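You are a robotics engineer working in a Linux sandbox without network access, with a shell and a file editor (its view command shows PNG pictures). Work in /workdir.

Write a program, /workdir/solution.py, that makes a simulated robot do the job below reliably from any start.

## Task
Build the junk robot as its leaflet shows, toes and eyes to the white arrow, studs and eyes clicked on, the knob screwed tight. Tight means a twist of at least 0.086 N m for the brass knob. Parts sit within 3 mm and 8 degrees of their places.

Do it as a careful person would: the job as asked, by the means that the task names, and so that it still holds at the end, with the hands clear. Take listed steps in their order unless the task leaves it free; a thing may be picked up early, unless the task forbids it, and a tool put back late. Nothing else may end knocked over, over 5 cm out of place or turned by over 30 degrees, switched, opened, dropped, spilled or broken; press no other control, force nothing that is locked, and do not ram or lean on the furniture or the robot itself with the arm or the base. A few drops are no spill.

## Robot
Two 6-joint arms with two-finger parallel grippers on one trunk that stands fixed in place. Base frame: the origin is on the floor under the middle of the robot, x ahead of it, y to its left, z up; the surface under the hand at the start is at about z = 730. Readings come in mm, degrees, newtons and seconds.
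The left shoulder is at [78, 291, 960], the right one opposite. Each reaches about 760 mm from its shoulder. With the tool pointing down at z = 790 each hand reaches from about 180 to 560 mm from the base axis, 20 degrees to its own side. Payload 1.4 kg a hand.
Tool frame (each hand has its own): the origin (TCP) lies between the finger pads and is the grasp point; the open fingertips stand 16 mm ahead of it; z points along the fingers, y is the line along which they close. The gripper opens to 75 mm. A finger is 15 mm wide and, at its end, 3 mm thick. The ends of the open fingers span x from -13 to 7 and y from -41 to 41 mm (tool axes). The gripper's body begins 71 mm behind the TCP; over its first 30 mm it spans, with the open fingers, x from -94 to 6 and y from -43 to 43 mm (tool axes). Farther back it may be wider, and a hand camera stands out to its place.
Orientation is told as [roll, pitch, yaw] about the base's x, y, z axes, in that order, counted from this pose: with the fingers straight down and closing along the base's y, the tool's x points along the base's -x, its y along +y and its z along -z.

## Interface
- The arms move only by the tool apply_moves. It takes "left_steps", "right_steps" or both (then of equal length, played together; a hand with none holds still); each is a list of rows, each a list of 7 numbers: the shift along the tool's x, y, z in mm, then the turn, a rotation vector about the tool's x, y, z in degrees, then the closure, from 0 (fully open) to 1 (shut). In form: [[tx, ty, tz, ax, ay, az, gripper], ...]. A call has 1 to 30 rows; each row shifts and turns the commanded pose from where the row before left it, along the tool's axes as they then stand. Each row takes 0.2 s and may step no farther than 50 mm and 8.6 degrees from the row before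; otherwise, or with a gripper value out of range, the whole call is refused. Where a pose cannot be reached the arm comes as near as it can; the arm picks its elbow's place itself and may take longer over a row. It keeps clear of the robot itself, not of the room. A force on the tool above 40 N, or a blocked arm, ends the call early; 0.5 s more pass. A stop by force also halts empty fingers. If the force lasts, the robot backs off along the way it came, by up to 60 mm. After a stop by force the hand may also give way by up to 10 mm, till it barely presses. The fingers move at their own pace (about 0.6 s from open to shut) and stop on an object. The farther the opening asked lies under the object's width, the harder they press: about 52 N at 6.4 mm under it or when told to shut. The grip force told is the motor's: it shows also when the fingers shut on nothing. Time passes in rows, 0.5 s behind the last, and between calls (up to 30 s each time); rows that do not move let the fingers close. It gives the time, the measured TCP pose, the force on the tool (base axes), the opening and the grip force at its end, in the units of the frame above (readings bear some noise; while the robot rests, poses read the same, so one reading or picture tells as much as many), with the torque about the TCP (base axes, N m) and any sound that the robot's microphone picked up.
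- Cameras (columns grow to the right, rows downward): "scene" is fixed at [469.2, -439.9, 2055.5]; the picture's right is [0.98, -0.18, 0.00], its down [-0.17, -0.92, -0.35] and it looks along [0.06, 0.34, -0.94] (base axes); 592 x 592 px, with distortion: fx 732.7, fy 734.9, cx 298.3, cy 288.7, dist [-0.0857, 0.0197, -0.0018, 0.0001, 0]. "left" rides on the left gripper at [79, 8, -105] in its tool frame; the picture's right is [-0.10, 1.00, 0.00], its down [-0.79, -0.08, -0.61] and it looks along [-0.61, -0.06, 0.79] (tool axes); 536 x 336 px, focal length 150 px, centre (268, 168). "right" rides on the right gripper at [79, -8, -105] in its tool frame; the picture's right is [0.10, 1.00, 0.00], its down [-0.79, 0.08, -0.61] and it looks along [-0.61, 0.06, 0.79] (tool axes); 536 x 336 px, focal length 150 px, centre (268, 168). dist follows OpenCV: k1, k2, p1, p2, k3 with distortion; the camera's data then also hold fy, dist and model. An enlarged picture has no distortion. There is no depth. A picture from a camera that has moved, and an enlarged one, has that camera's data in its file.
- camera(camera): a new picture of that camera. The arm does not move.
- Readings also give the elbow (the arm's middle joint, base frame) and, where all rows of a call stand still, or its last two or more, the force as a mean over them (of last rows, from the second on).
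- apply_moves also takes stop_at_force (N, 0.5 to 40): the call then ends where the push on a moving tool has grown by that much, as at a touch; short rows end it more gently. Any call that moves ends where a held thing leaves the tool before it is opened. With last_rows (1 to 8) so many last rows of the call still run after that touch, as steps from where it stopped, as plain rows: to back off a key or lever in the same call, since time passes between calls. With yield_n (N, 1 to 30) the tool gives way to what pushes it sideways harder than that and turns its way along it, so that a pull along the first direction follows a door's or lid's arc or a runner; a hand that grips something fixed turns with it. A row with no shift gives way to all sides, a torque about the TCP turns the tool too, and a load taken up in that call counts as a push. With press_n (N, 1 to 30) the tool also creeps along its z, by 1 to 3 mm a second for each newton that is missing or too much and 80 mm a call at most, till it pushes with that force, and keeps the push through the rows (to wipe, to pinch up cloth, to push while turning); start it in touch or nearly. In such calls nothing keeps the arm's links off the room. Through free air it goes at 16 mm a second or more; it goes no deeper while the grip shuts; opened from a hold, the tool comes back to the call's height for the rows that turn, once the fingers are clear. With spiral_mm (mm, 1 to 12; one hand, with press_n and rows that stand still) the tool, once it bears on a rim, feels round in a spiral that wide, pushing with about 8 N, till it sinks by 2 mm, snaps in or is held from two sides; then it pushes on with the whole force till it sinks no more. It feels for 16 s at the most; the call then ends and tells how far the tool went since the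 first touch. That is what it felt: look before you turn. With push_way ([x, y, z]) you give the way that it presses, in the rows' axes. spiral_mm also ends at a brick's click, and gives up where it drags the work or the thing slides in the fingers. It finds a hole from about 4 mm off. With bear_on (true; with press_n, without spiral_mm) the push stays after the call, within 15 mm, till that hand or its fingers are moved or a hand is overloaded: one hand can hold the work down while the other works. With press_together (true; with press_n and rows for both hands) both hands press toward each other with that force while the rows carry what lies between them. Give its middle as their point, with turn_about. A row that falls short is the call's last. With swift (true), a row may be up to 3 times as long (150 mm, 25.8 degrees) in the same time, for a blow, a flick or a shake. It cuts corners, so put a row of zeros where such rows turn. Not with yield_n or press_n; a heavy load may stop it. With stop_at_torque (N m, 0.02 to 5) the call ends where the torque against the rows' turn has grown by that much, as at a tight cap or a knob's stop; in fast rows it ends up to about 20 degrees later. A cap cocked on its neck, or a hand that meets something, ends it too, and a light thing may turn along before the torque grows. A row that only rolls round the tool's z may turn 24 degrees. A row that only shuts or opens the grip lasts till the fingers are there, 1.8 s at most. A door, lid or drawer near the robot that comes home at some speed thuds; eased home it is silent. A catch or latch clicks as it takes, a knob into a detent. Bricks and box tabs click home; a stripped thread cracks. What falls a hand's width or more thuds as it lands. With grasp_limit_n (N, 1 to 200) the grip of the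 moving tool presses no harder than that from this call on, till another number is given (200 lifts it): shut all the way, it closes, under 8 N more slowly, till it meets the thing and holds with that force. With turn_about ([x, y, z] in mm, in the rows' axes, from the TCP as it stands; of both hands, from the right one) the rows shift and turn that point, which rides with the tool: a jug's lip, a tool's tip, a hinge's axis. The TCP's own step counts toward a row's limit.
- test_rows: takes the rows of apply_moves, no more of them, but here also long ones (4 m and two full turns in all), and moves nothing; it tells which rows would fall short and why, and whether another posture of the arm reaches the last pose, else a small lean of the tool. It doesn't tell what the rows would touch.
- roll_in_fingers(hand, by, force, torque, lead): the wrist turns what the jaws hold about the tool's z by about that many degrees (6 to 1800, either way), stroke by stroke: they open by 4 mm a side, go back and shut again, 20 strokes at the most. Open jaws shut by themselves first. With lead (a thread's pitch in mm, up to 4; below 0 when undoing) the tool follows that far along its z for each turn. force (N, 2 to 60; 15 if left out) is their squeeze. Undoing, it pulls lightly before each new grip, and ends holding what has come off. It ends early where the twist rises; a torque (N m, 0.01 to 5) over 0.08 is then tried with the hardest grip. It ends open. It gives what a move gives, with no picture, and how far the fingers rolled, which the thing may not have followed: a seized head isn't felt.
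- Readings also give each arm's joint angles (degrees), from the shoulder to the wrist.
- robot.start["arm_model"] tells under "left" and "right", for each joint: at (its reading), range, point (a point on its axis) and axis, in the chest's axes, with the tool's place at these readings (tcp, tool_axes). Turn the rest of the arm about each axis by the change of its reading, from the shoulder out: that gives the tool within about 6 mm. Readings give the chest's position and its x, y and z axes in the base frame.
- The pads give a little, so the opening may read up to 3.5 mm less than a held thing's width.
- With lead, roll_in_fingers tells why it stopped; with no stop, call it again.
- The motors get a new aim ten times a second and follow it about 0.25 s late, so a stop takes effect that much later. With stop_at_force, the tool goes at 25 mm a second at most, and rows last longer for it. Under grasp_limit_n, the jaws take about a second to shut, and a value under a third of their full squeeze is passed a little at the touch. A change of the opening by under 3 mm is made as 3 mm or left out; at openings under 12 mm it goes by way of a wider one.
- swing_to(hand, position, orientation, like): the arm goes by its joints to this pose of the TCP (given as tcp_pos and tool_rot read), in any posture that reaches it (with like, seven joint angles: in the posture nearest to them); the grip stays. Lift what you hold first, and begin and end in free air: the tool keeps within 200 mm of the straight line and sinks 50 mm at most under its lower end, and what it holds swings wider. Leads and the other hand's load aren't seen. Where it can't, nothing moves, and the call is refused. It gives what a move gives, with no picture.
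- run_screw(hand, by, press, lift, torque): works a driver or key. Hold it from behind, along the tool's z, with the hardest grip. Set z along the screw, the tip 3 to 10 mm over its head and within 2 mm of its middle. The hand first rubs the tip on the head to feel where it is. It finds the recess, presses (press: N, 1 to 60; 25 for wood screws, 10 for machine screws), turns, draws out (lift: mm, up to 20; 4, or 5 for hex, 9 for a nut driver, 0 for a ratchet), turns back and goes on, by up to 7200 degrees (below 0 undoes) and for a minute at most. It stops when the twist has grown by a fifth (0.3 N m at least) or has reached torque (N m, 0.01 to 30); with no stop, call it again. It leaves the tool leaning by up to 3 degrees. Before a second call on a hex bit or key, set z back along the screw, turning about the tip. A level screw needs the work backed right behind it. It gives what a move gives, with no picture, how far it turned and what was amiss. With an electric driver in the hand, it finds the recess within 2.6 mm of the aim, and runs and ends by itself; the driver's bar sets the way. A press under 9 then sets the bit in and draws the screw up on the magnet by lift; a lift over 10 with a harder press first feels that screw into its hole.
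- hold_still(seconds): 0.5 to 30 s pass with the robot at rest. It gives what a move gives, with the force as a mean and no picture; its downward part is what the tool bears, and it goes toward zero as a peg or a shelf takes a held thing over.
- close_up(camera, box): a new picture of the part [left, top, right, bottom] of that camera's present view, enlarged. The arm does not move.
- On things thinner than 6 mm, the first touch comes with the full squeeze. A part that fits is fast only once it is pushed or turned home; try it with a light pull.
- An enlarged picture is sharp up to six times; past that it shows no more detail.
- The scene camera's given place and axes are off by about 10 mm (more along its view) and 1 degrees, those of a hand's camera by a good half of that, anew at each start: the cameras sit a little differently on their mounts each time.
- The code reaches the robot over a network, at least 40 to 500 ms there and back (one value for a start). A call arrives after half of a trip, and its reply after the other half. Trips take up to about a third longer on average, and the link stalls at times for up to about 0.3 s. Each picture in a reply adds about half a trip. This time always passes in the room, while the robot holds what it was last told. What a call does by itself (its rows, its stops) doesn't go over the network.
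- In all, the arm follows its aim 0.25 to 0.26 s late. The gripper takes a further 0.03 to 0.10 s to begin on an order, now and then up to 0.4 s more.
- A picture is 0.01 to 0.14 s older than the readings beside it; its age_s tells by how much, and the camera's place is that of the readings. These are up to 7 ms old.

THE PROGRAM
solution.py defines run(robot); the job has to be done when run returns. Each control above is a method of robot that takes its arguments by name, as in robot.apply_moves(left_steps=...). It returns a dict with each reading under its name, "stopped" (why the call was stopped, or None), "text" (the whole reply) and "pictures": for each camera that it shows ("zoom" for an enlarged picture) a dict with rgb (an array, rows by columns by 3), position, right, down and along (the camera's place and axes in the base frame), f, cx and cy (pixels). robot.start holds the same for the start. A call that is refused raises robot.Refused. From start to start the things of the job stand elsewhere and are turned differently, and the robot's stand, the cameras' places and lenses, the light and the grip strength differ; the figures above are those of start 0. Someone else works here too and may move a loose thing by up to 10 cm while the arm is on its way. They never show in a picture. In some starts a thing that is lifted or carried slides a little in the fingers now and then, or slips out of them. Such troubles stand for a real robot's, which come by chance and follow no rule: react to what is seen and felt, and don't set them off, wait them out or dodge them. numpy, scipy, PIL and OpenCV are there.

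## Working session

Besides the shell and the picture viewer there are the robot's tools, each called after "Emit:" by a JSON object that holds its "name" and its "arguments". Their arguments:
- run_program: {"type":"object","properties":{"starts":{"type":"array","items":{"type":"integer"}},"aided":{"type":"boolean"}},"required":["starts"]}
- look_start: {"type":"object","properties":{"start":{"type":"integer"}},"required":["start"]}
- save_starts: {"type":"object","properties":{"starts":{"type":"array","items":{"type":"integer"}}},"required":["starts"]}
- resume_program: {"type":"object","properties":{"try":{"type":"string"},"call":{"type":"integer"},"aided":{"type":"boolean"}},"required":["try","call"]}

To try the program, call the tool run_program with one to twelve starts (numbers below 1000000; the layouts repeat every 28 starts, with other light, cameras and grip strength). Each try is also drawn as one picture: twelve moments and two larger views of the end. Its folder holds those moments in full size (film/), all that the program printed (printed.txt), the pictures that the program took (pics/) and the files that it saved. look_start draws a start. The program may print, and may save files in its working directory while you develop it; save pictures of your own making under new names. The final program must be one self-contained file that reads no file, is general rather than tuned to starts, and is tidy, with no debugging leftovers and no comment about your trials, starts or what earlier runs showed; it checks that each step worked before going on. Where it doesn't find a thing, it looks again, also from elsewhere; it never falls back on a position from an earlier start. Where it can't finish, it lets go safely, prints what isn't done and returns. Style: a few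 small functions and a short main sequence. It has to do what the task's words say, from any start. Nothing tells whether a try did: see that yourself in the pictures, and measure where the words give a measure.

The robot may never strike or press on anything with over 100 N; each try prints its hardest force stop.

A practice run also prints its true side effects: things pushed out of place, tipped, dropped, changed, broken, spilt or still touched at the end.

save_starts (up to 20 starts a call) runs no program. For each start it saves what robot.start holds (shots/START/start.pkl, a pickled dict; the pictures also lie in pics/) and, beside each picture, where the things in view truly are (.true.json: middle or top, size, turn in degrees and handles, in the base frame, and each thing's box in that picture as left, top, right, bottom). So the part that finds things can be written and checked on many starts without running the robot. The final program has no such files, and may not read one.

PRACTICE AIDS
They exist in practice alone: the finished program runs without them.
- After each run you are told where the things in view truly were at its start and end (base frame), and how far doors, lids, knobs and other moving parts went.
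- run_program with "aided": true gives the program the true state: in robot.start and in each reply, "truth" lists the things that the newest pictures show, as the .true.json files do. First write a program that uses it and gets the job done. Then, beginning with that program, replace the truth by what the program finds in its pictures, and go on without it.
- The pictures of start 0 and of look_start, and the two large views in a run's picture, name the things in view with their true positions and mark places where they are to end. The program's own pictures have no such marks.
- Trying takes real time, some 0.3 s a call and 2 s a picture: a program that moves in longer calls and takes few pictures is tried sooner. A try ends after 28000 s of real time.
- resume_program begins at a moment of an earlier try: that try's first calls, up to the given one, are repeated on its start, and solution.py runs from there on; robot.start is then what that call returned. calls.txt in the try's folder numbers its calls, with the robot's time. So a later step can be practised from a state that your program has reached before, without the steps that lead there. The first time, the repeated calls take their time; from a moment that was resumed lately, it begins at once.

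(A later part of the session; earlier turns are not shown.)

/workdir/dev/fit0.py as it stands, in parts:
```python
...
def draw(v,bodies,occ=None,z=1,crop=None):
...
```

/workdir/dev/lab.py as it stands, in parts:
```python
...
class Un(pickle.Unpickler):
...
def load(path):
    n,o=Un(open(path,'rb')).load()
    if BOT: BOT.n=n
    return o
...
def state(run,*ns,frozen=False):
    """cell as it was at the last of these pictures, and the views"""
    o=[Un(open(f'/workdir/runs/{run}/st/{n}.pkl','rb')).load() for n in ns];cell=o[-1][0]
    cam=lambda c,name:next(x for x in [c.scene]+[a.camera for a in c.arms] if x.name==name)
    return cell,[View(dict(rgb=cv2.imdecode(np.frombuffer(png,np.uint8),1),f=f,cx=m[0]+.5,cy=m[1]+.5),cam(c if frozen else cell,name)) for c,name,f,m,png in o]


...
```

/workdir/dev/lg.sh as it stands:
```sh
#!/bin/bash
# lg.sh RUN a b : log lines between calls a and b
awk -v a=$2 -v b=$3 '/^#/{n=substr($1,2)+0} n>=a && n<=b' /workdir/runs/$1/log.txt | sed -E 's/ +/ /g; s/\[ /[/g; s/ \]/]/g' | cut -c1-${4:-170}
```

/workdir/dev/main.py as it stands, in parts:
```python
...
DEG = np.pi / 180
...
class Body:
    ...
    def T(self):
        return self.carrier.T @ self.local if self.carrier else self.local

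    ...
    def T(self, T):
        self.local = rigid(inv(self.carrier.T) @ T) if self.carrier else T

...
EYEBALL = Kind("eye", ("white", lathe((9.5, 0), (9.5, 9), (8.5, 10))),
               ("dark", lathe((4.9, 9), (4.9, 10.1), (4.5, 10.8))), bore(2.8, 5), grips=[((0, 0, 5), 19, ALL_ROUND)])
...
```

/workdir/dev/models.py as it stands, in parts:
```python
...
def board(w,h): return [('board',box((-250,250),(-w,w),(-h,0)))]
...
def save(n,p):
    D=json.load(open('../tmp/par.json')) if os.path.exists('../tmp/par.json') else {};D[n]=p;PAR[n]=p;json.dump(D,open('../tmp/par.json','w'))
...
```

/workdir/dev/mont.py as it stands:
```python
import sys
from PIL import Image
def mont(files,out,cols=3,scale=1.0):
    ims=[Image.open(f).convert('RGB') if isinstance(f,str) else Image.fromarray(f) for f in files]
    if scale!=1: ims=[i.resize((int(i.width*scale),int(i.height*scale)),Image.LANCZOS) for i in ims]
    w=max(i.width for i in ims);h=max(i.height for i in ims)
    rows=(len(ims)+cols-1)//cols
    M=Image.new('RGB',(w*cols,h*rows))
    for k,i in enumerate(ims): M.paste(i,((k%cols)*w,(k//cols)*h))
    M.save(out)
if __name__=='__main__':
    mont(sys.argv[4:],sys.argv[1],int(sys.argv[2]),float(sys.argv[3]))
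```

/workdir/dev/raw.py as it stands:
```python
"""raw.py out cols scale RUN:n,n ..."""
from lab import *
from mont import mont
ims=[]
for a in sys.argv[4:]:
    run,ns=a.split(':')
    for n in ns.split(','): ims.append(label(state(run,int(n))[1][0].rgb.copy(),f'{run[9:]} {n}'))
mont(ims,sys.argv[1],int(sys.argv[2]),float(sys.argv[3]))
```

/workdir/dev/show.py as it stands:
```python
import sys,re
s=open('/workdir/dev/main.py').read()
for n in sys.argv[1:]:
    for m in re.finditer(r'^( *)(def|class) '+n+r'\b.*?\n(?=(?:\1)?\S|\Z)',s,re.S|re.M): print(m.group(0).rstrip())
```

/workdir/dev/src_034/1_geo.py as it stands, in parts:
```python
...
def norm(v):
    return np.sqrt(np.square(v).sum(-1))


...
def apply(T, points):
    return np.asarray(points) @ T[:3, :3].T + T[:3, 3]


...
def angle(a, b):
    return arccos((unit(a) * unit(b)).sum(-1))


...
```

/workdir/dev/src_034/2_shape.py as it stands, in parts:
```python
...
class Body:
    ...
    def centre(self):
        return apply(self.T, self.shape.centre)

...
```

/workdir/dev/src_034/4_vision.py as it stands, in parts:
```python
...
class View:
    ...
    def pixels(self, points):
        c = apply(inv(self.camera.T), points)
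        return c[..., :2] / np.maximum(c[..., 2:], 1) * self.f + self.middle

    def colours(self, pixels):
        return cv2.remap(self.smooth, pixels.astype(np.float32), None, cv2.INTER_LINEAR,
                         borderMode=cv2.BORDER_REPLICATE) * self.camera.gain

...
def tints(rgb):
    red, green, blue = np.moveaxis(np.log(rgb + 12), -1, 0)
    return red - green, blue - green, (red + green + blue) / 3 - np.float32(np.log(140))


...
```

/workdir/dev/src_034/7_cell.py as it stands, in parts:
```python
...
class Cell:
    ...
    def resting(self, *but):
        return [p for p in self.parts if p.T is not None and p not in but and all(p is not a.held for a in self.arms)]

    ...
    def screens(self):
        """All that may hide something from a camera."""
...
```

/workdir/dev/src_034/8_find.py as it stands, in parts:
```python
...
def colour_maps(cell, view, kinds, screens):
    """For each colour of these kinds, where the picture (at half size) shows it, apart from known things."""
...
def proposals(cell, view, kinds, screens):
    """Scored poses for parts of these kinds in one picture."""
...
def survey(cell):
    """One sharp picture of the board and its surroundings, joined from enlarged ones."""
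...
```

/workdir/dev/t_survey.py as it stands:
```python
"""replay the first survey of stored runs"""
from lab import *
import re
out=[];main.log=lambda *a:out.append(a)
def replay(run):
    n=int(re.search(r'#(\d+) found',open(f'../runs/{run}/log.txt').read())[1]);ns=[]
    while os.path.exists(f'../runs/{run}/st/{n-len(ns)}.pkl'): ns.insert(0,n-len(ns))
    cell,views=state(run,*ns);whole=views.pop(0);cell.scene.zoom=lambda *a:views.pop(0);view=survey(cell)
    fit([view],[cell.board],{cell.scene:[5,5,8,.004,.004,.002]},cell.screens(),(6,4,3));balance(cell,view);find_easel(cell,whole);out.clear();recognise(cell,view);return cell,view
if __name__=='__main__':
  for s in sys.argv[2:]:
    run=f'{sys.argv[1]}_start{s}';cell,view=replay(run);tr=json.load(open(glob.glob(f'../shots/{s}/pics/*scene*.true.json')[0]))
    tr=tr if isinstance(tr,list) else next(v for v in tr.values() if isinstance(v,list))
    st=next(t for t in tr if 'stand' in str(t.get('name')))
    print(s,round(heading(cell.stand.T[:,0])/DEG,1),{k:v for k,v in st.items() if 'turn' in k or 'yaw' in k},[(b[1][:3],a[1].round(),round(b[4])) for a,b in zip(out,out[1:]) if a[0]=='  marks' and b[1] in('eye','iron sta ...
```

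```bash
cd /workdir/dev; bash lg.sh 034_start167 0 160 150 | grep -B1 -A1 " tin"; bash lg.sh 034_start167 600 850 130 | grep -v "trim\|work"; ls ../runs/034_start167/ov | awk '$1>"0600" && $1<"0850"' | grep -v "hand\|work" | tr '\n' ' '
```

```text
#22 marks [5. 22.13]
#22 found tea tin 0.57 [376.63 269.6 824.2] 0.0 True
#22 marks [51.95 0. 0. -26.76]
#22 found spice tin 0.44 [580.9 62.92 760.1] 0.0 False
#22 marks [15. -10.]
--
#142 examined spring arm 0.64 [690.67 -29.18 744.08] [-0.38 -0.36 0.25]
#148 tried 5 [(' tin', 0.68, 0), (' tin', 0.4, 179), (' tin', 0.37, 89), (' tin', 0.31, 89), (' tin', 0.23, 90), (' tin', 0.15, 21)]
#148 examined spice tin 0.68 [580.85 62.82 759.38] [-0.06 -0.1 -0.72]
#148 marks [58.71 -6.65 -5.25 -43.39]
#606 found blue bead 0.52 [222.98 243.57 737.1] 0.0 False
#613 tried 23 [('bead', 0.56, 178), ('bead', 0.56, 179), ('bead', 0.56, 178), ('bead', 0.56, 1), ('bead', 0.56, 179), ('bead', 0.5
#613 examined blue bead 0.56 [223.09 243.87 737.87] [0.11 0.29 0.77]
#613 take bell dome left lean 0.0 [292.87 236.29 753.1]
#618 sees 0.59 0.83 [0.5 0.03 -0. 0. 0. -1.]
#620 sees 0.56 0.81 [-0.01 0.36 -0. -0. 0. -0.41]
#631 gap 41.9 44 [-0.4 -0.2 4.1]
#633 hold 0.59 [0.38 0.29 0.01 0.07 0.27 -0.63]
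#636 hold 0.57 [-0.03 -0.03 0.06 0.06 0.07 0.02]
#637 laid [1.49 -0.94 1.37 -0.26 -0.25 0.01] [-1.2 1.2 0.1]
#640 sees 0.55 0.81 [0.46 -0.28 0. 0. 0. 0.03]
#640 take tea tin left lean 0.0 [376.63 269.6 824.2]
#646 sees 0.27 0.62 [5.3 3.61 0. -0. 0. 1.2]
#646 marks [-2.33 0.]
#646 !! Trying again: the tea tin lies the other way round
#657 take tea tin left lean 0.0 [391.97 283.11 824.2]
#661 sees 0.56 0.75 [3.58 2.81 -0. -0. 0. 5.55]
#661 marks [-7.6 3.31]
#661 !! Trying again: the tea tin lies the other way round
#672 take tea tin left lean 15.0 [386.12 275.45 824.2]
#676 sees 0.61 0.85 [0.57 0.11 0. -0. 0. 0.57]
#676 marks [26.6 -2.09]
#678 sees 0.61 0.83 [-0.14 -0.12 0. -0. 0. -0.04]
#678 marks [26.12 0.]
#685 gap 5.1 6 [2.2 -0.4 0.1]
#687 hold 0.57 [0.05 -0.24 0.38 0.02 0.17 -0.13]
#690 hold 0.61 [0.09 -0.1 -0.4 0.05 0.04 0.01]
#691 laid [-5.27 2.64 1.14 0.22 1.11 0.69] [0.6 0.3 3.1]
#694 sees 0.44 0.88 [0.93 2.46 -0. -0. 0. -0.65]
#694 marks [17.55 -1.75]
#694 take tea tin left lean 22.5 [324.86 225.04 824.2]
#699 sees 0.7 0.84 [0.16 0.27 0. -0. 0. 1.21]
#699 marks [9.54 -10.5]
#701 sees 0.68 0.84 [-0.19 -0.72 0. 0. 0. -0.23]
#701 marks [10.39 -8.05]
#704 gap 5.0 6 [0. -0.2 0.3]
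#706 hold 0.65 [0.14 -0.28 -0.19 0.05 0.16 -0.07]
#709 hold 0.4 [24.42 0.76 11.38 0.2 6.47 1.63]
#710 laid [4.11 -5.11 4.85 -0.76 -0.7 -0.12] [-1.1 -0.3 2.4]
#713 sees 0.28 0.76 [-1.97 -2.86 0. 0. -0. -0.9]
#713 marks [0.1 -7.7]
#713 take spice tin right lean 15.0 [313.91 129.49 760.1]
#720 sees 0.72 0.88 [0.07 0.2 -0. -0. 0. -0.08]
#720 marks [47.32 0. 0. -25.47]
#722 sees 0.72 0.9 [-0.45 0.09 -0. -0. 0. -0.02]
#722 marks [46.51 0. 0. -26.17]
#731 gap 49.4 50 [1.3 0.7 0.4]
#733 hold 0.7 [0.11 0.02 -0.79 -0.23 0.47 -0.2]
#737 hold 0.72 [-0.11 0.05 0.1 -0.03 -0.09 -0.04]
#738 laid [0.42 1.09 0.64 0.35 -0.39 -0.18] [-0.8 -0.4 -0.1]
#741 sees 0.71 0.89 [-0.12 0.75 -0. 0. -0. -1.22]
#741 marks [46.98 0. 0. -25.61]
#741 take blue bead right lean -142.5 [223.09 243.87 737.1]
#746 sees 0.65 0.68 [-0.46 0.35 -0. 0. 0. 0.63]
#748 sees 0.63 0.64 [0.26 0.13 -0. 0. 0. 0.08]
#750 gap 17.6 19 [-1.3 -3.3 0.4]
#752 hold 0.65 [0.2 0.02 -0.58 0.12 -0.95 -0.]
#756 hold 0.61 [0.11 -0.03 -0.16 -0.15 0.65 0.19]
#757 laid [-1.6 -1.16 0.01 -0.37 0.36 0.12] [0.3 1.2 -0.7]
#760 sees 0.59 0.55 [0.02 -0.7 0. 0. 0. -0.62]
#760 drag spring arm left [669.44 -17.06 765.19] [-124.68 -13.62 0.] [-24.59 75.84 -46. 7.03 1.64 -39.64]
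#768 sees 0.64 0.72 [-0.09 0.17 0.2 0.27 -0.04 0.13]
#787 found spring arm 0.7 [583.65 -48.69 748.07] 1.56 False
#796 tried 0 [(' arm', 0.72, 0), (' arm', 0.72, 0), (' arm', 0.72, 0), (' arm', 0.32, 90), (' arm', 0.28, 89), (' arm', 0.21, 87)]
#796 examined spring arm 0.72 [583.46 -48.75 748.17] [-0.18 -0.06 0.11]
#796 plan 0.45
#796 take tea tin left lean 22.5 [412.57 221.08 824.2]
#801 sees 0.24 0.6 [-3.81 0.82 0. 0. -0. -2.43]
#801 !! Trying again: the tea tin does not lie as expected
#819 tried 26 [(' tin', 0.55, 0), (' tin', 0.18, 39), (' tin', 0.17, 17), (' tin', 0.16, 46), (' tin', 0.13, 64), (' tin', 0.12, 4
#819 examined tea tin 0.55 [397.95 224.27 821.9] [-14.61 3.19 -2.3]
#819 marks [15.71 -6.3]
#819 plan 0.64
#819 take tea tin left lean 22.5 [397.95 224.27 824.2]
#823 sees 0.62 0.81 [-0.31 -0.52 0. 0. 0. 0.03]
#823 marks [27.17 0.]
#825 sees 0.63 0.82 [-0.01 0.35 -0. 0. 0. -0.06]
#825 marks [27.18 0.]
#827 gap 5.1 6 [1. 0.5 -0.7]
#829 hold 0.62 [0.17 0.33 -0.59 -0.16 0.07 0.13]
#829 mounting 0.36 0
#834 hold 0.59 [0.21 0.13 -0.03 -0.07 0.16 0.05]
0613_exam.jpg 0618_see.jpg 0620_see.jpg 0633_hold.jpg 0636_hold.jpg 0640_see.jpg 0646_see.jpg 0661_see.jpg 0676_see.jpg 0678_see.jpg 0687_hold.jpg 0690_hold.jpg 0694_see.jpg 0699_see.jpg 0701_see.jpg 0706_hold.jpg 0709_hold.jpg 0713_see.jpg 0720_see.jpg 0722_see.jpg 0733_hold.jpg 0737_hold.jpg 0741_see.jpg 0746_see.jpg 0748_see.jpg 0752_hold.jpg 0756_hold.jpg 0760_see.jpg 0768_see.jpg 0796_exam.jpg 0801_see.jpg 0819_exam.jpg 0823_see.jpg 0825_see.jpg 0829_hold.jpg 0834_hold.jpg 
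```

```bash
cd /workdir/dev; grep -n " eye" ../runs/034_start150/log.txt | sed -E 's/ +/ /g' | cut -c1-120 | head -30; bash lg.sh 034_start150 1150 1270 130 | grep -v "trim" | tail -n 42
```

```text
25:#26 found eye 0.51 [ 519.19 -130.03 747.45] 0.0 True
48:#150 found eye 0.35 [471.95 359.6 735.45] 180.0 False
50:#157 examined eye 0.15 [471.51 364.64 730.19] [-0.44 5.04 -5.26]
436:#1142 ==== seat 14 eye
438:#1144 take eye left lean 45.0 [ 519.19 -130.03 747.45]
489:#1265 ==== seat 15 eye
490:#1267 !! Trying again: no eye is in sight
491:#1322 !! Trying again: no eye is in sight
492:#1378 !! Trying again: no eye is in sight
493:#1432 !! Trying again: no eye is in sight
494:#1486 !! Trying again: no eye is in sight
495:#1539 !! Trying again: no eye is in sight
496:#1594 !! Trying again: no eye is in sight
497:#1647 !! Trying again: no eye is in sight
498:#1647 !! GAVE UP eye
#1151 sees 0.57 0.79 [0.31 -0.09 0. 0. 0. -1.07]
#1151 marks [13.59 -9.26]
#1153 sees 0.48 0.73 [-0.22 -0.22 0. 0. 0. -0.21]
#1153 marks [8.42 -3.63]
#1156 gap 17.7 19 [-3.1 3. 0.8]
#1158 hold 0.53 [-1.02 -0.14 1.65 0.38 2.1 0.06]
#1158 mounting 0.88 0
#1165 hold 0.59 [-0.03 -0.02 -0.35 0.09 -2.81 -0.02]
#1169 work 0.45 [-1.8 -3.41 12.61] [-2.18 1.9 -1.67] [0. 0.2 -0.8]
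#1172 work 0.47 [1.87 -1.27 11.17] [-0.1 0.08 -0.12] [0.5 -0.1 -0.3]
#1177 work 0.5 [1.52 -0.21 10.62] [0.15 -0.13 -0.01] [0.8 -0.7 -0.5]
#1180 work 0.33 [-0.04 -0.29 -2.64] [0.52 -0.47 3.13] [0. -0.5 -0.9]
#1183 work 0.38 [0.01 -0.21 -2.78] [0.52 -0.45 2.23] [-1. 0.2 -0.7]
#1186 work 0.33 [-0.08 -0.17 -3.64] [0.84 -0.8 4.77] [0.2 -0.1 -0.3]
#1189 work 0.32 [-0.03 -0.25 -3.75] [0.76 -0.74 5.32] [-1.5 1.1 -1.4]
#1192 work 0.38 [1.26 1.29 10.66] [-0.27 0.23 -0.94] [0.3 -0.7 -0.4]
#1198 work 0.5 [1.9 0.18 10.85] [-0.57 0.49 -0.16] [-0.1 0.4 -0.2]
#1201 work 0.36 [-0.15 0.26 -2.48] [-0.25 0.21 1.07] [-0.2 0.5 -1.2]
#1204 work 0.36 [-0.1 0.11 -3.34] [0.29 -0.26 2.9] [0.9 -0.9 -1.2]
#1207 work 0.32 [-0.09 -0.17 -3.89] [0.58 -0.55 5.09] [-0.7 1.7 -0.7]
#1210 work 0.3 [-0.13 -0.09 -3.94] [0.34 -0.33 4.94] [-1. 0. -0.9]
#1213 work 0.37 [1.44 1.25 8.29] [-0.82 0.73 0.81] [0.5 -1. -0.6]
#1216 work 0.48 [1.27 0.33 8.93] [-0.97 0.86 0.87] [0.1 -0.8 -0.1]
#1219 work 0.37 [-0.55 0.33 -3.5] [-0.59 0.53 2.62] [-1.7 2. -0.8]
#1222 work 0.37 [-0.35 0.68 -2.37] [-0.18 0.15 2.12] [0.2 -0.5 -0.9]
#1225 work 0.3 [-0.52 0.41 -3.15] [0.05 -0.04 5.26] [-0.6 -0.2 -0.2]
#1228 work 0.32 [-0.68 0.72 -2.88] [0.11 -0.1 5.18] [-1.2 0.1 -1.6]
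#1231 work 0.36 [1.43 2.2 8.89] [-1.07 0.97 1.59] [0.1 -1. 0.4]
#1237 work 0.49 [1.7 -0.11 10.54] [-1.73 1.57 1.48] [0.2 -0.1 0.3]
#1240 work 0.46 [2.75 -0.93 13.6] [0.02 -0.02 -0.16] [-1.2 1.3 0.]
#1243 work 0.46 [2.33 -0.05 13.31] [0.2 -0.18 -0.14] [-0.9 1.4 -0.3]
#1246 work 0.43 [-0.09 -0.18 -3.15] [0.21 -0.19 1.93] [0.6 1.1 -0.9]
#1249 work 0.35 [-0.03 0.13 -5.64] [1.43 -1.34 3.23] [-1.1 1.3 -0.3]
#1249 lean -0.02
#1257 sees 0.7 0.92 [0.04 -0.07 0.37 0.04 0.01 0.19]
#1259 sees 0.73 0.92 [0.05 -0.04 0.01 0.01 -0. 0.12]
#1263 SOUND heard: snap
#1263 pinch left 0.39 45.2
#1265 == ckpt clock 2345 cpu 425 real 4137
#1265 ==== seat 15 eye
#1267 !! Trying again: no eye is in sight
```

View /workdir/runs/034_start150/film.png

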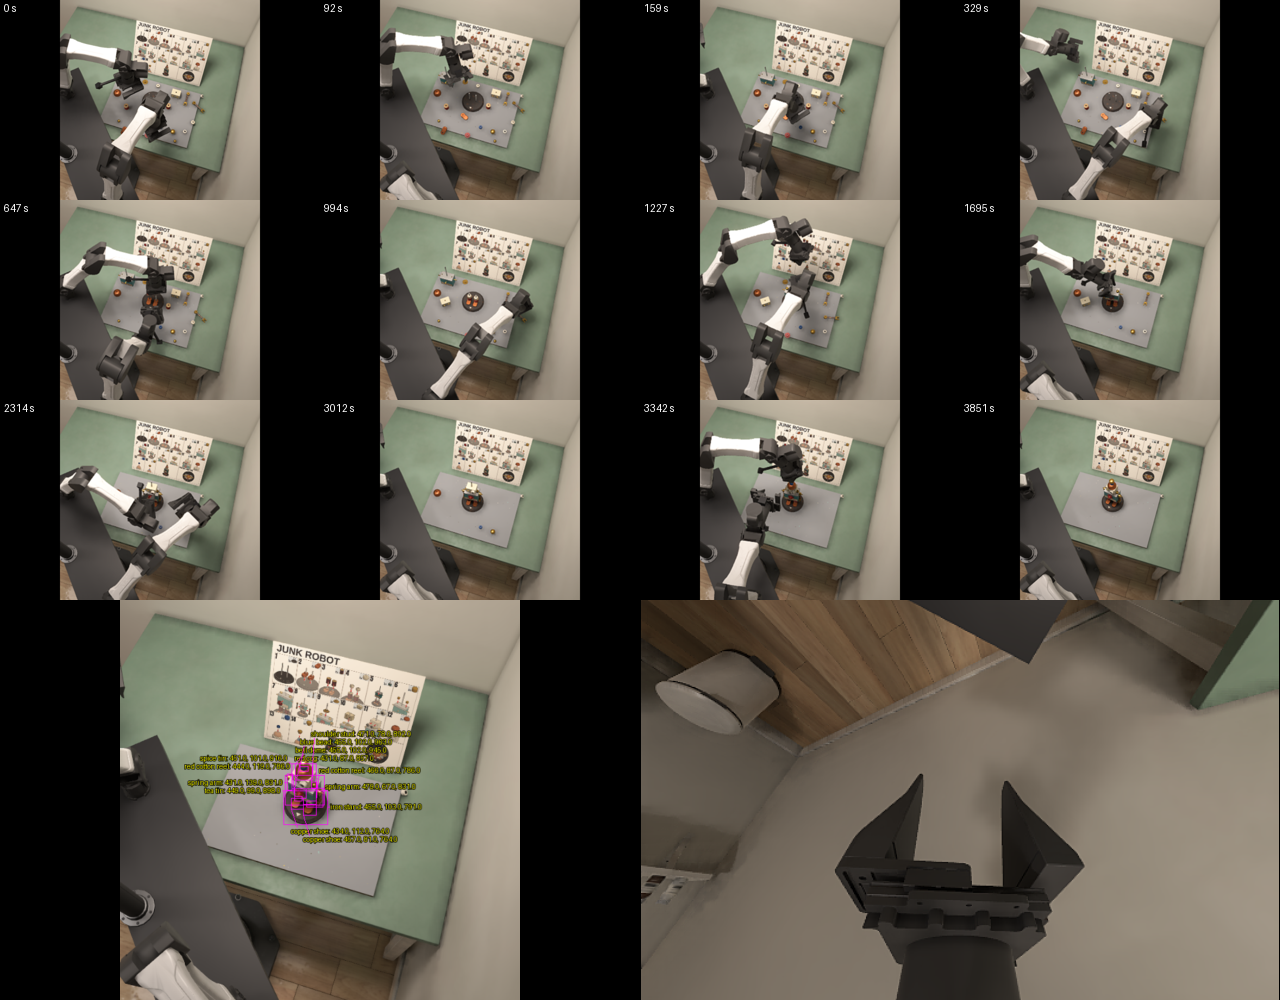

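```bash
cd /workdir/dev; cat > t_last.py <<'EOF'
"""rebuild the survey whose tiles start at or after call n"""
from lab import *
def name(run,n): 
    p=f'../runs/{run}/st/{n}.pkl';return Un(open(p,'rb')).load()[1] if os.path.exists(p) else None
def last(run,n):
    while name(run,n)!='scene': n+=1
    ns=[n]
    while name(run,ns[-1]+1)=='scene': ns.append(ns[-1]+1)
    cell,views=state(run,*ns);cell.scene.zoom=lambda *a:views.pop(0);return cell,survey(cell),ns
if __name__=='__main__':
    cell,v,ns=last(sys.argv[1],int(sys.argv[2]));print(ns,v.size);Image.fromarray(draw(v,cell.resting()+[cell.board,cell.easel],cell.screens())).save('/tmp/a.png')
EOF
python3 t_last.py 034_start150 1268; python3 show.py COLOURS likeness tints EYEBALL edges_near 2>/dev/null | head -70;  grep -n "^EYEBALL\|^CHINA" -A3 src/3_parts.py;  grep -n "^COLOURS" -A14 src/*.py | cut -d- -f3- | cut -c1-170
```

```text
[1274, 1275, 1276, 1277, 1278, 1279, 1280, 1281, 1282, 1283, 1284] [2214 1670]
def likeness(tint, colour):
    """From 0 to 1, how well tints go with an entry of COLOURS; glare may have paled them."""
    (a, b, light), (red, blue, slack, least, most) = tint, colour
    depth = np.clip((a * red + b * blue) / (red ** 2 + blue ** 2 + 1e-9), 0.9 - 6 * np.minimum(slack, 0.06), 1.3)
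    off = ((a - depth * red) ** 2 + (b - depth * blue) ** 2) / slack ** 2
    return np.exp(-0.5 * (off + ((light - np.clip(light, least, most)) / 0.15) ** 2))
def tints(rgb):
    red, green, blue = np.moveaxis(np.log(rgb + 12), -1, 0)
    return red - green, blue - green, (red + green + blue) / 3 - np.float32(np.log(140))
def edges_near(view, pixels, across, expected, reach):
    """Edges of the picture across each outline point: which point, offset in pixels, strength."""
    line = pixels[:, None] + across[:, None] * np.arange(-reach - 2, reach + 3)[:, None]
    side = across[:, None, ::-1] * [1, -1]
    left, right = view.colours(line - side), view.colours(line + side)
    colour = (left + right) / 2
    slope = np.maximum(contrast(colour[:, 2:], colour[:, :-2]) - contrast(left, right)[:, 1:-1], 0)
    a, b, c = slope[:, :-2], slope[:, 1:-1], slope[:, 2:]
    level = b / (colour[:, 2:-2].mean(2) + 25)
    i, k = np.nonzero((b >= a) & (b > c) & (level > 0.02))
    offset = k - reach + (a - c)[i, k] / (2 * (a - 2 * b + c)[i, k])
    inner, outer = (likeness(tints(colour[i, k + n]), expected[i].T) if len(i) else 0 for n in (0, 4))
    vivid = norm(expected[i, :2]) > 0.25
    level = level[i, k] * (0.25 + 0.75 * inner) * (1 - 0.5 * outer * vivid)
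    return i, offset, level / (level + 0.06) * (0.7 + 0.3 * inner)
61:CHINA = Kind("china bead", ("cream", lathe((8.05, 0), (10.55, 2), (10.95, 5), (10.95, 9), (10.55, 12), (8.05, 14))),
62-             ("any", bore(3.3, 14)[1]), rests=(0, 90), grips=[((0, 0, 7), 22, ALL_ROUND)], ends_alike=True)
63-TIN = Kind("tea tin", ("teal", box((-36.9, 36.9), (-22, 22), (0, 61))),
64-           ("steel", box((-37.9, 37.9), (-22.9, 22.9), (60.1, 69.9), 1)), pin("steel", 3, 68, 164.4),
--
88:EYEBALL = Kind("eye", ("white", lathe((9.5, 0), (9.5, 9), (8.5, 10))),
89-               ("dark", lathe((4.9, 9), (4.9, 10.1), (4.5, 10.8))), bore(2.8, 5), grips=[((0, 0, 5), 19, ALL_ROUND)])
90-DOME = Kind("bell dome", ("copper", lathe((21.95, 0), (21.95, 9.9), (18.75, 16.3), (12.95, 20.6), (5, 22))), bore(3.3, 22),
91-            grips=[((0, 0, 6), 44, ALL_ROUND)])
0.03, 0.07, -1.4, -0.1), "steel": (0.02, -0.04, 0.06, -1.2, 0.8),
           "brass": (0.2, -0.62, 0.06, -1.3, 0.7), "copper": (0.5, -0.45, 0.06, -1.3, 0.6),
           "blue": (-0.36, 0.38, 0.1, -1.4, 0.3), "iron": (0.08, -0.055, 0.035, -1.4, -0.4),
           "white": (0.035, -0.065, 0.025, -0.6, 0.8), "cream": (0.05, -0.13, 0.025, -0.9, 0.7),
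           "wood": (0.18, -0.27, 0.04, -1.0, 0.5), "red": (0.82, -0.04, 0.08, -1.5, 0.2),
           "dark": (0, 0, 9, -9, -0.6), "finger": (0.02, -0.04, 0.1, -9, -0.3), "any": (0, 0, 9, -9, 9),
           "label": (0.09, -0.19, 0.07, -1.2, 0.7), "coil": (0, 0, 9, -9, 9)}
VAGUE = ["any", "coil"]


class Kind(Shape):
    """A sort of part. Its origin is the mouth of its hole, its z runs up the hole, its front is -y.

    rests: the ways in which it can lie; grips: where the fingers can take it, as (point, width, bearings, tilt);
    plain: it has no front; marks: the small pieces that alone tell its front from its back;
```

View /tmp/a.png

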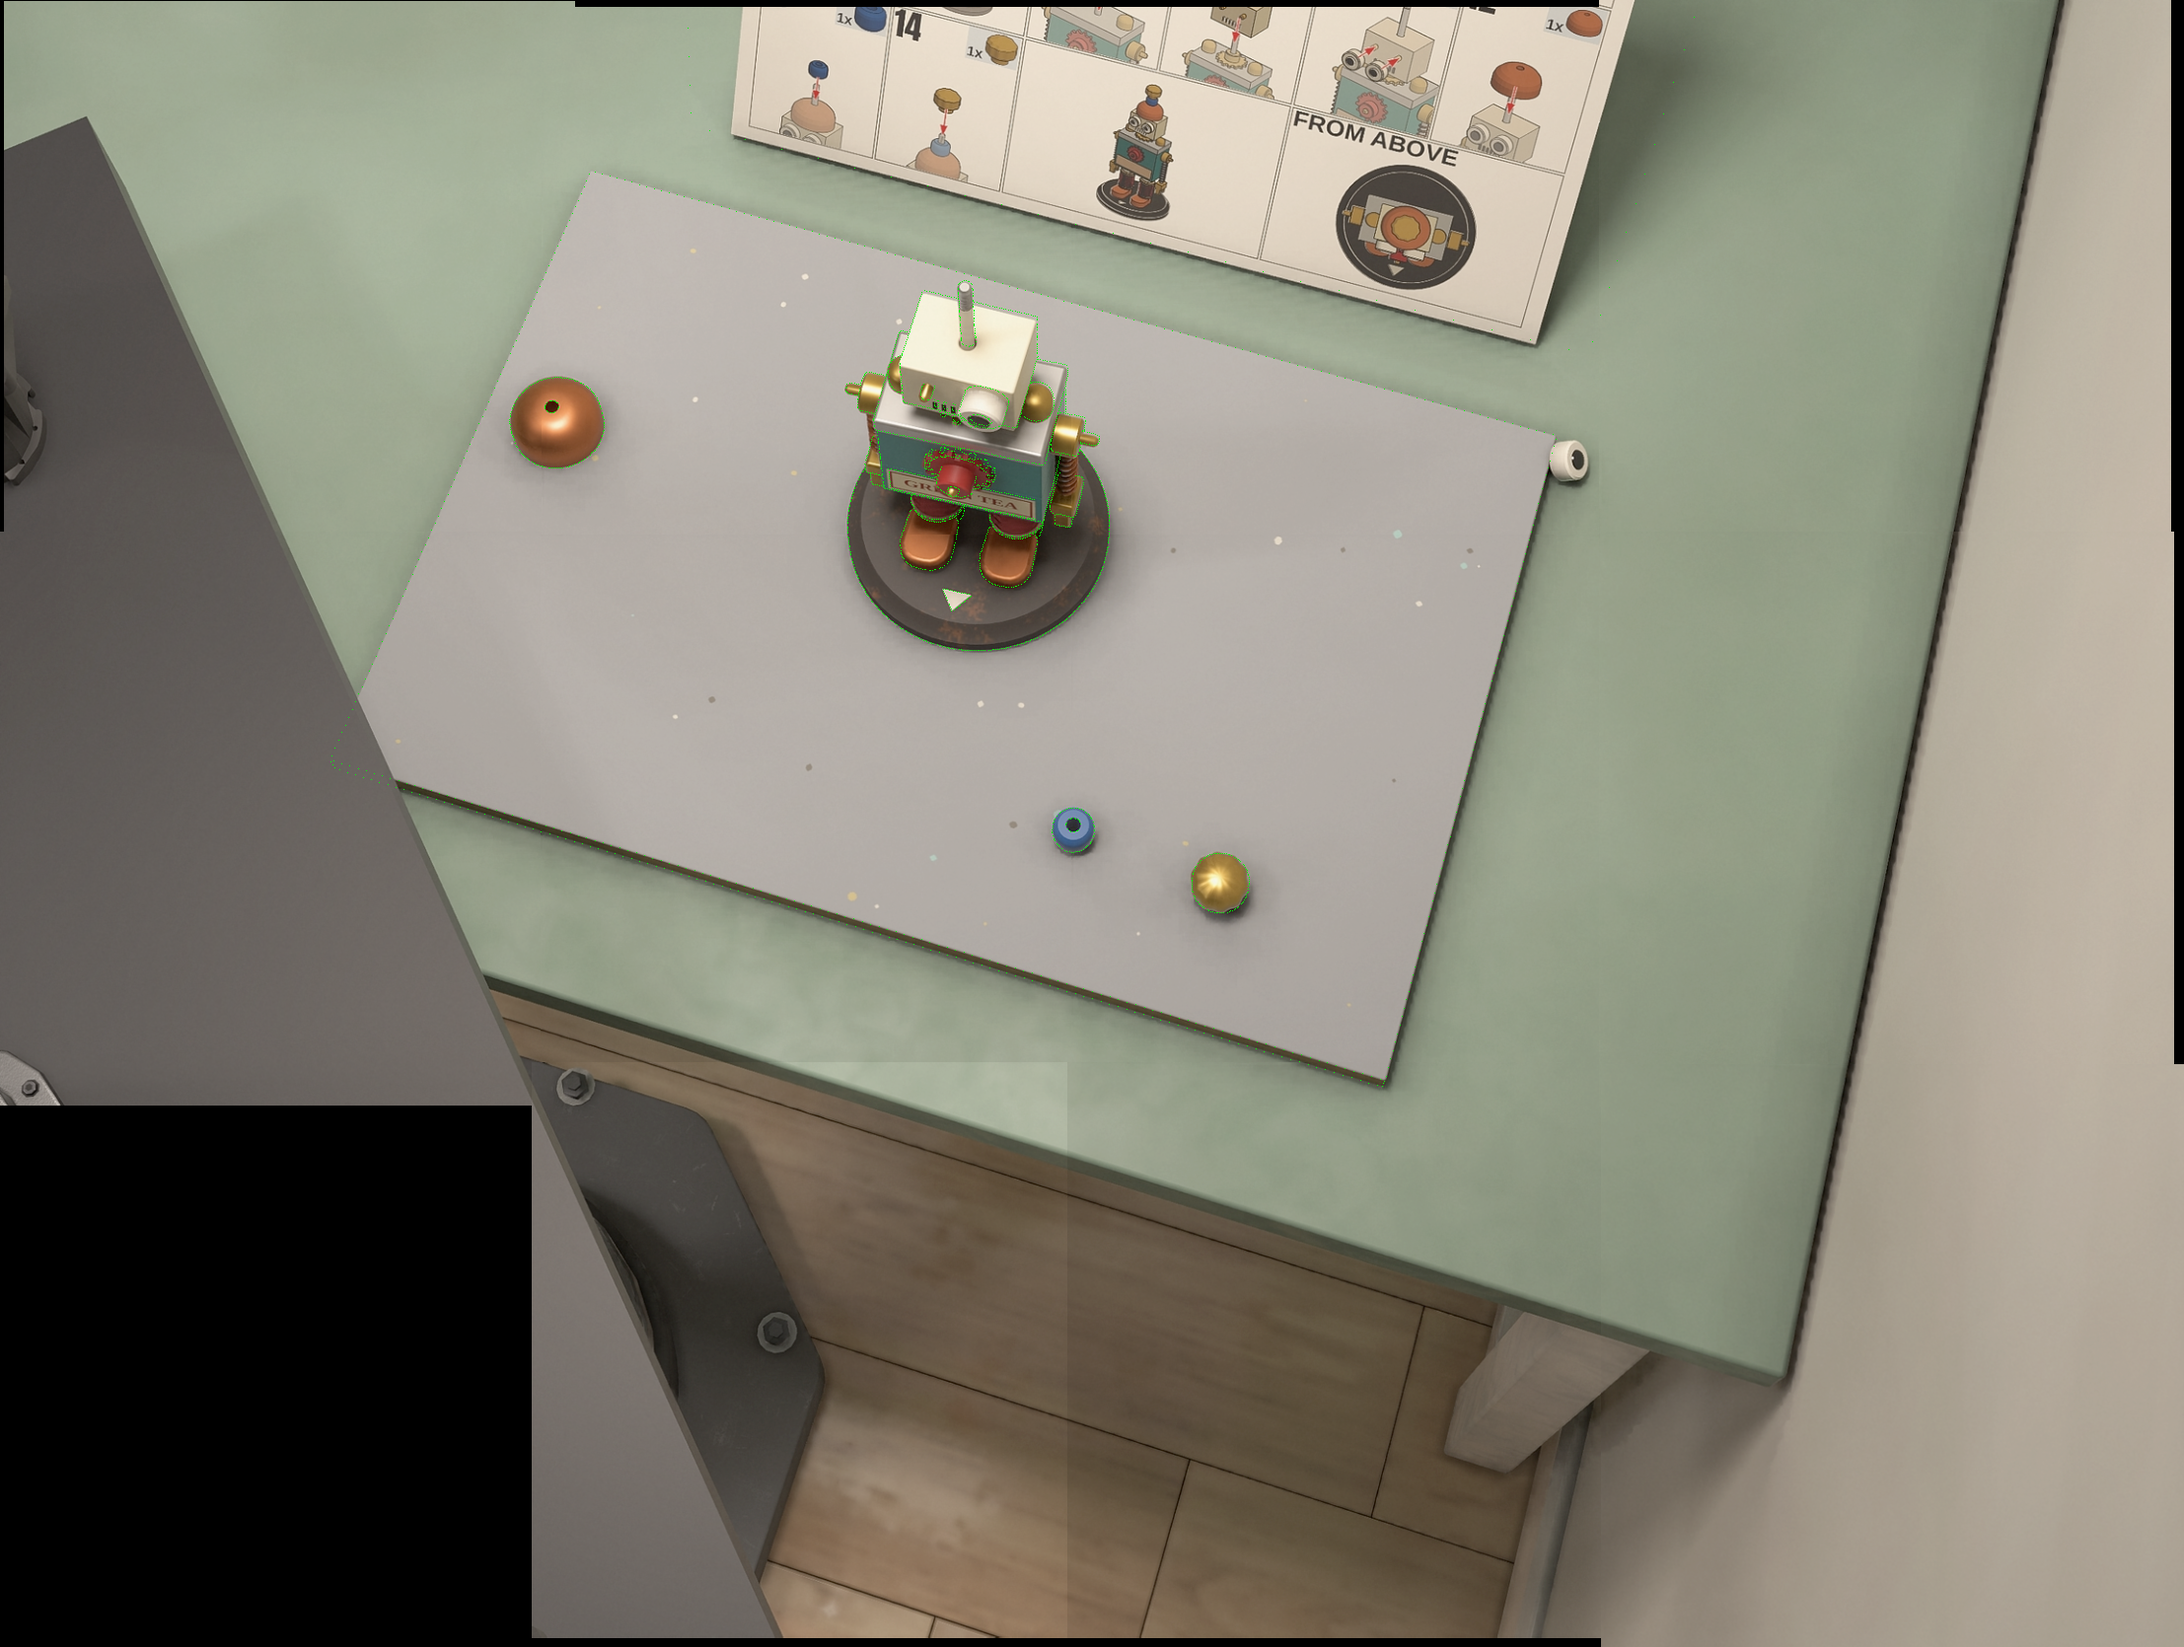

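```bash
cd /workdir/dev; cat > t_.py <<'EOF'
from t_last import *
import t_survey
from mont import mont
main.log=lambda*a:0
cell,v,ns=last('034_start150',1268);c0,v0=t_survey.replay('034_start150')
P=apply(cell.board.T,[258,155,-4]);print(P,[norm((P-a.shoulder)[:2]) for a in cell.arms])
ims=[]
for c,w in((c0,v0),(cell,v)):
    x,y=w.pixels(P).astype(int);ims.append(w.rgb[y-70:y+70,x-90:x+90].copy())
    maps=colour_maps(c,w,[EYEBALL],c.screens())
    for k in maps: ims.append(np.uint8(255*cv2.resize(maps[k][y//2-35:y//2+35,x//2-45:x//2+45],(180,140))))
    print(np.array(tints(w.colours(np.array([[x+d,y] for d in range(-25,26,5)])))).round(2))
    for s,b in proposals(c,w,[EYEBALL],c.screens()):
        if norm(b.centre-P)<40: print(round(s,2),b.centre.round(),round(angle(b.T[:3,2],Z)/DEG))
mont(ims,'/tmp/a.png',4,2)
EOF
python3 t_.py; python3 show.py Kind | head -30
```

```text
[718.72   6.08 738.  ] [np.float64(721.3175343584555), np.float64(726.3593050918319)]
class Kind(Shape):
    """A sort of part. Its origin is the mouth of its hole, its z runs up the hole, its front is -y.

    rests: the ways in which it can lie; grips: where the fingers can take it, as (point, width, bearings, tilt);
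    plain: it has no front; marks: the small pieces that alone tell its front from its back;
    swing: by how many degrees it may be turned on its peg when it is let go.
    """

    def __init__(self, name, *pieces, marks=(), rests=(0, 90, 180), grips=(), plain=True, ends_alike=False, swing=0):
        super().__init__(*pieces, *marks)
        self.name, self.grips, self.plain, self.ends_alike = name, grips, plain, ends_alike
        self.marks, self.swing = marks and Shape(*marks), 180 if plain else swing
        self.rests = [rot(np.multiply(r if np.ndim(r) else r * Y, DEG)) for r in rests]

    def tilt(self, T):
        """How far from upright a part of this kind is at a pose."""
        return arccos(abs(T[2, 2]) if self.ends_alike else T[2, 2])

    def flipped(self, T, axis):
        return T @ about(self.pieces[0].centre, axis * np.pi)Traceback (most recent call last):
  File "/workdir/dev/t_.py", line 12, in <module>
    print(np.array(tints(w.colours(np.array([[x+d,y] for d in range(-25,26,5)])))).round(2))
                         ~~~~~~~~~^^^^^^^^^^^^^^^^^^^^^^^^^^^^^^^^^^^^^^^^^^^^^^
  File "/workdir/dev/main.py", line 385, in colours
    return cv2.remap(self.smooth, pixels.astype(np.float32), None, cv2.INTER_LINEAR,
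           ~~~~~~~~~^^^^^^^^^^^^^^^^^^^^^^^^^^^^^^^^^^^^^^^^^^^^^^^^^^^^^^^^^^^^^^^^
                     borderMode=cv2.BORDER_REPLICATE) * self.camera.gain
                     ^^^^^^^^^^^^^^^^^^^^^^^^^^^^^^^^
cv2.error: OpenCV(4.12.0) /io/opencv/modules/imgproc/src/imgwarp.cpp:1821: error: (-215:Assertion failed) ((map1.type() == CV_32FC2 || map1.type() == CV_16SC2) && map2.empty()) || (map1.type() == CV_32FC1 && map2.type() == CV_32FC1) in function 'remap'
```

View /tmp/a.png

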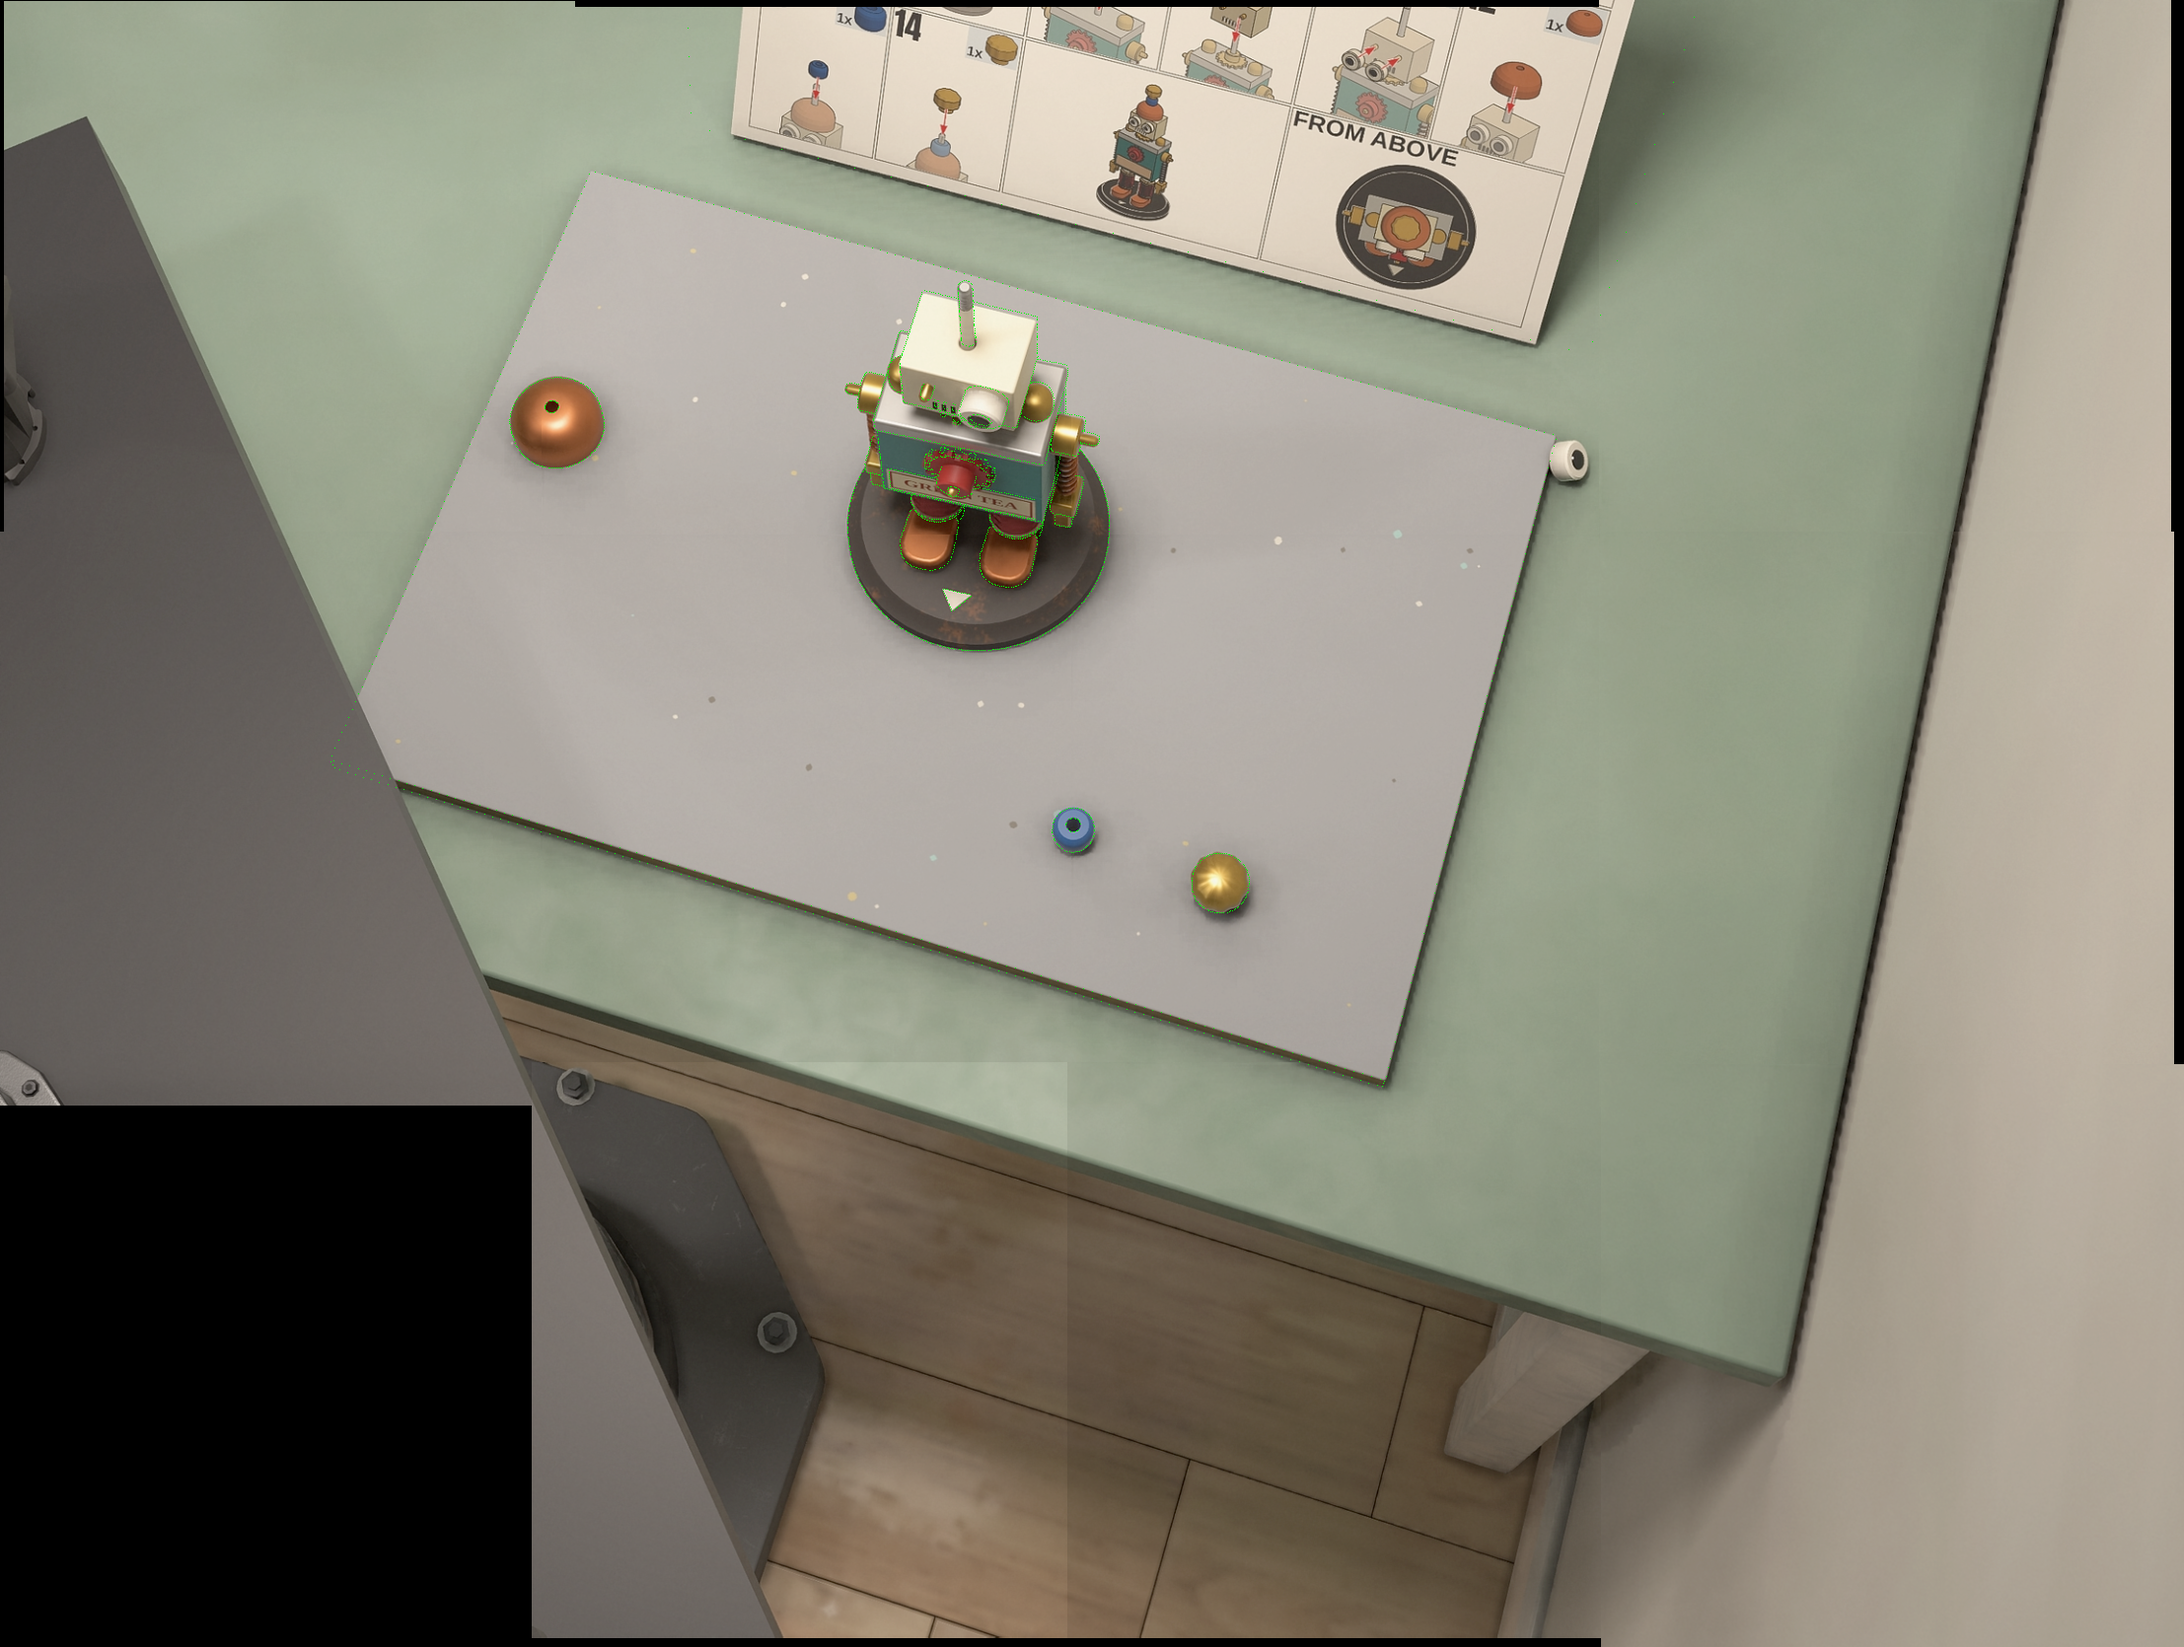

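```bash
cd /workdir/dev; sed -i 's/np.array(\[\[x+d,y\] for d in range(-25,26,5)\])/np.array([[[x+d,y] for d in range(-20,21,5)]])/' t_.py; python3 t_.py && cp /tmp/a.png /tmp/b.png
```

```text
[718.72   6.08 738.  ] [np.float64(721.3175343584555), np.float64(726.3593050918319)]
[[[ 0.    0.03  0.03  0.03  0.02  0.03  0.   -0.06 -0.  ]]

 [[ 0.   -0.06 -0.07 -0.06 -0.07 -0.07 -0.09 -0.12 -0.09]]

 [[-0.05  0.18  0.24  0.28  0.33  0.03 -1.27 -1.23  0.01]]]
0.12 [718.   5. 746.] 90
0.13 [716.   3. 748.] 90
0.14 [718.   4. 746.] 92
0.11 [715.   4. 748.] 90
0.13 [714.   3. 747.] 180
0.19 [717.   4. 747.] 0
[[[ 0.    0.03  0.03  0.03  0.02  0.03  0.04 -0.02  0.02]]

 [[-0.   -0.06 -0.07 -0.07 -0.07 -0.08 -0.06 -0.09 -0.08]]

 [[-0.07  0.14  0.2   0.26  0.33  0.11 -1.23 -1.24  0.09]]]
0.14 [718.   4. 746.] 90
0.15 [716.   3. 748.] 90
0.15 [718.   4. 746.] 90
0.14 [716.   3. 748.] 91
0.17 [717.   4. 747.] 0
0.16 [715.   2. 747.] 180
```

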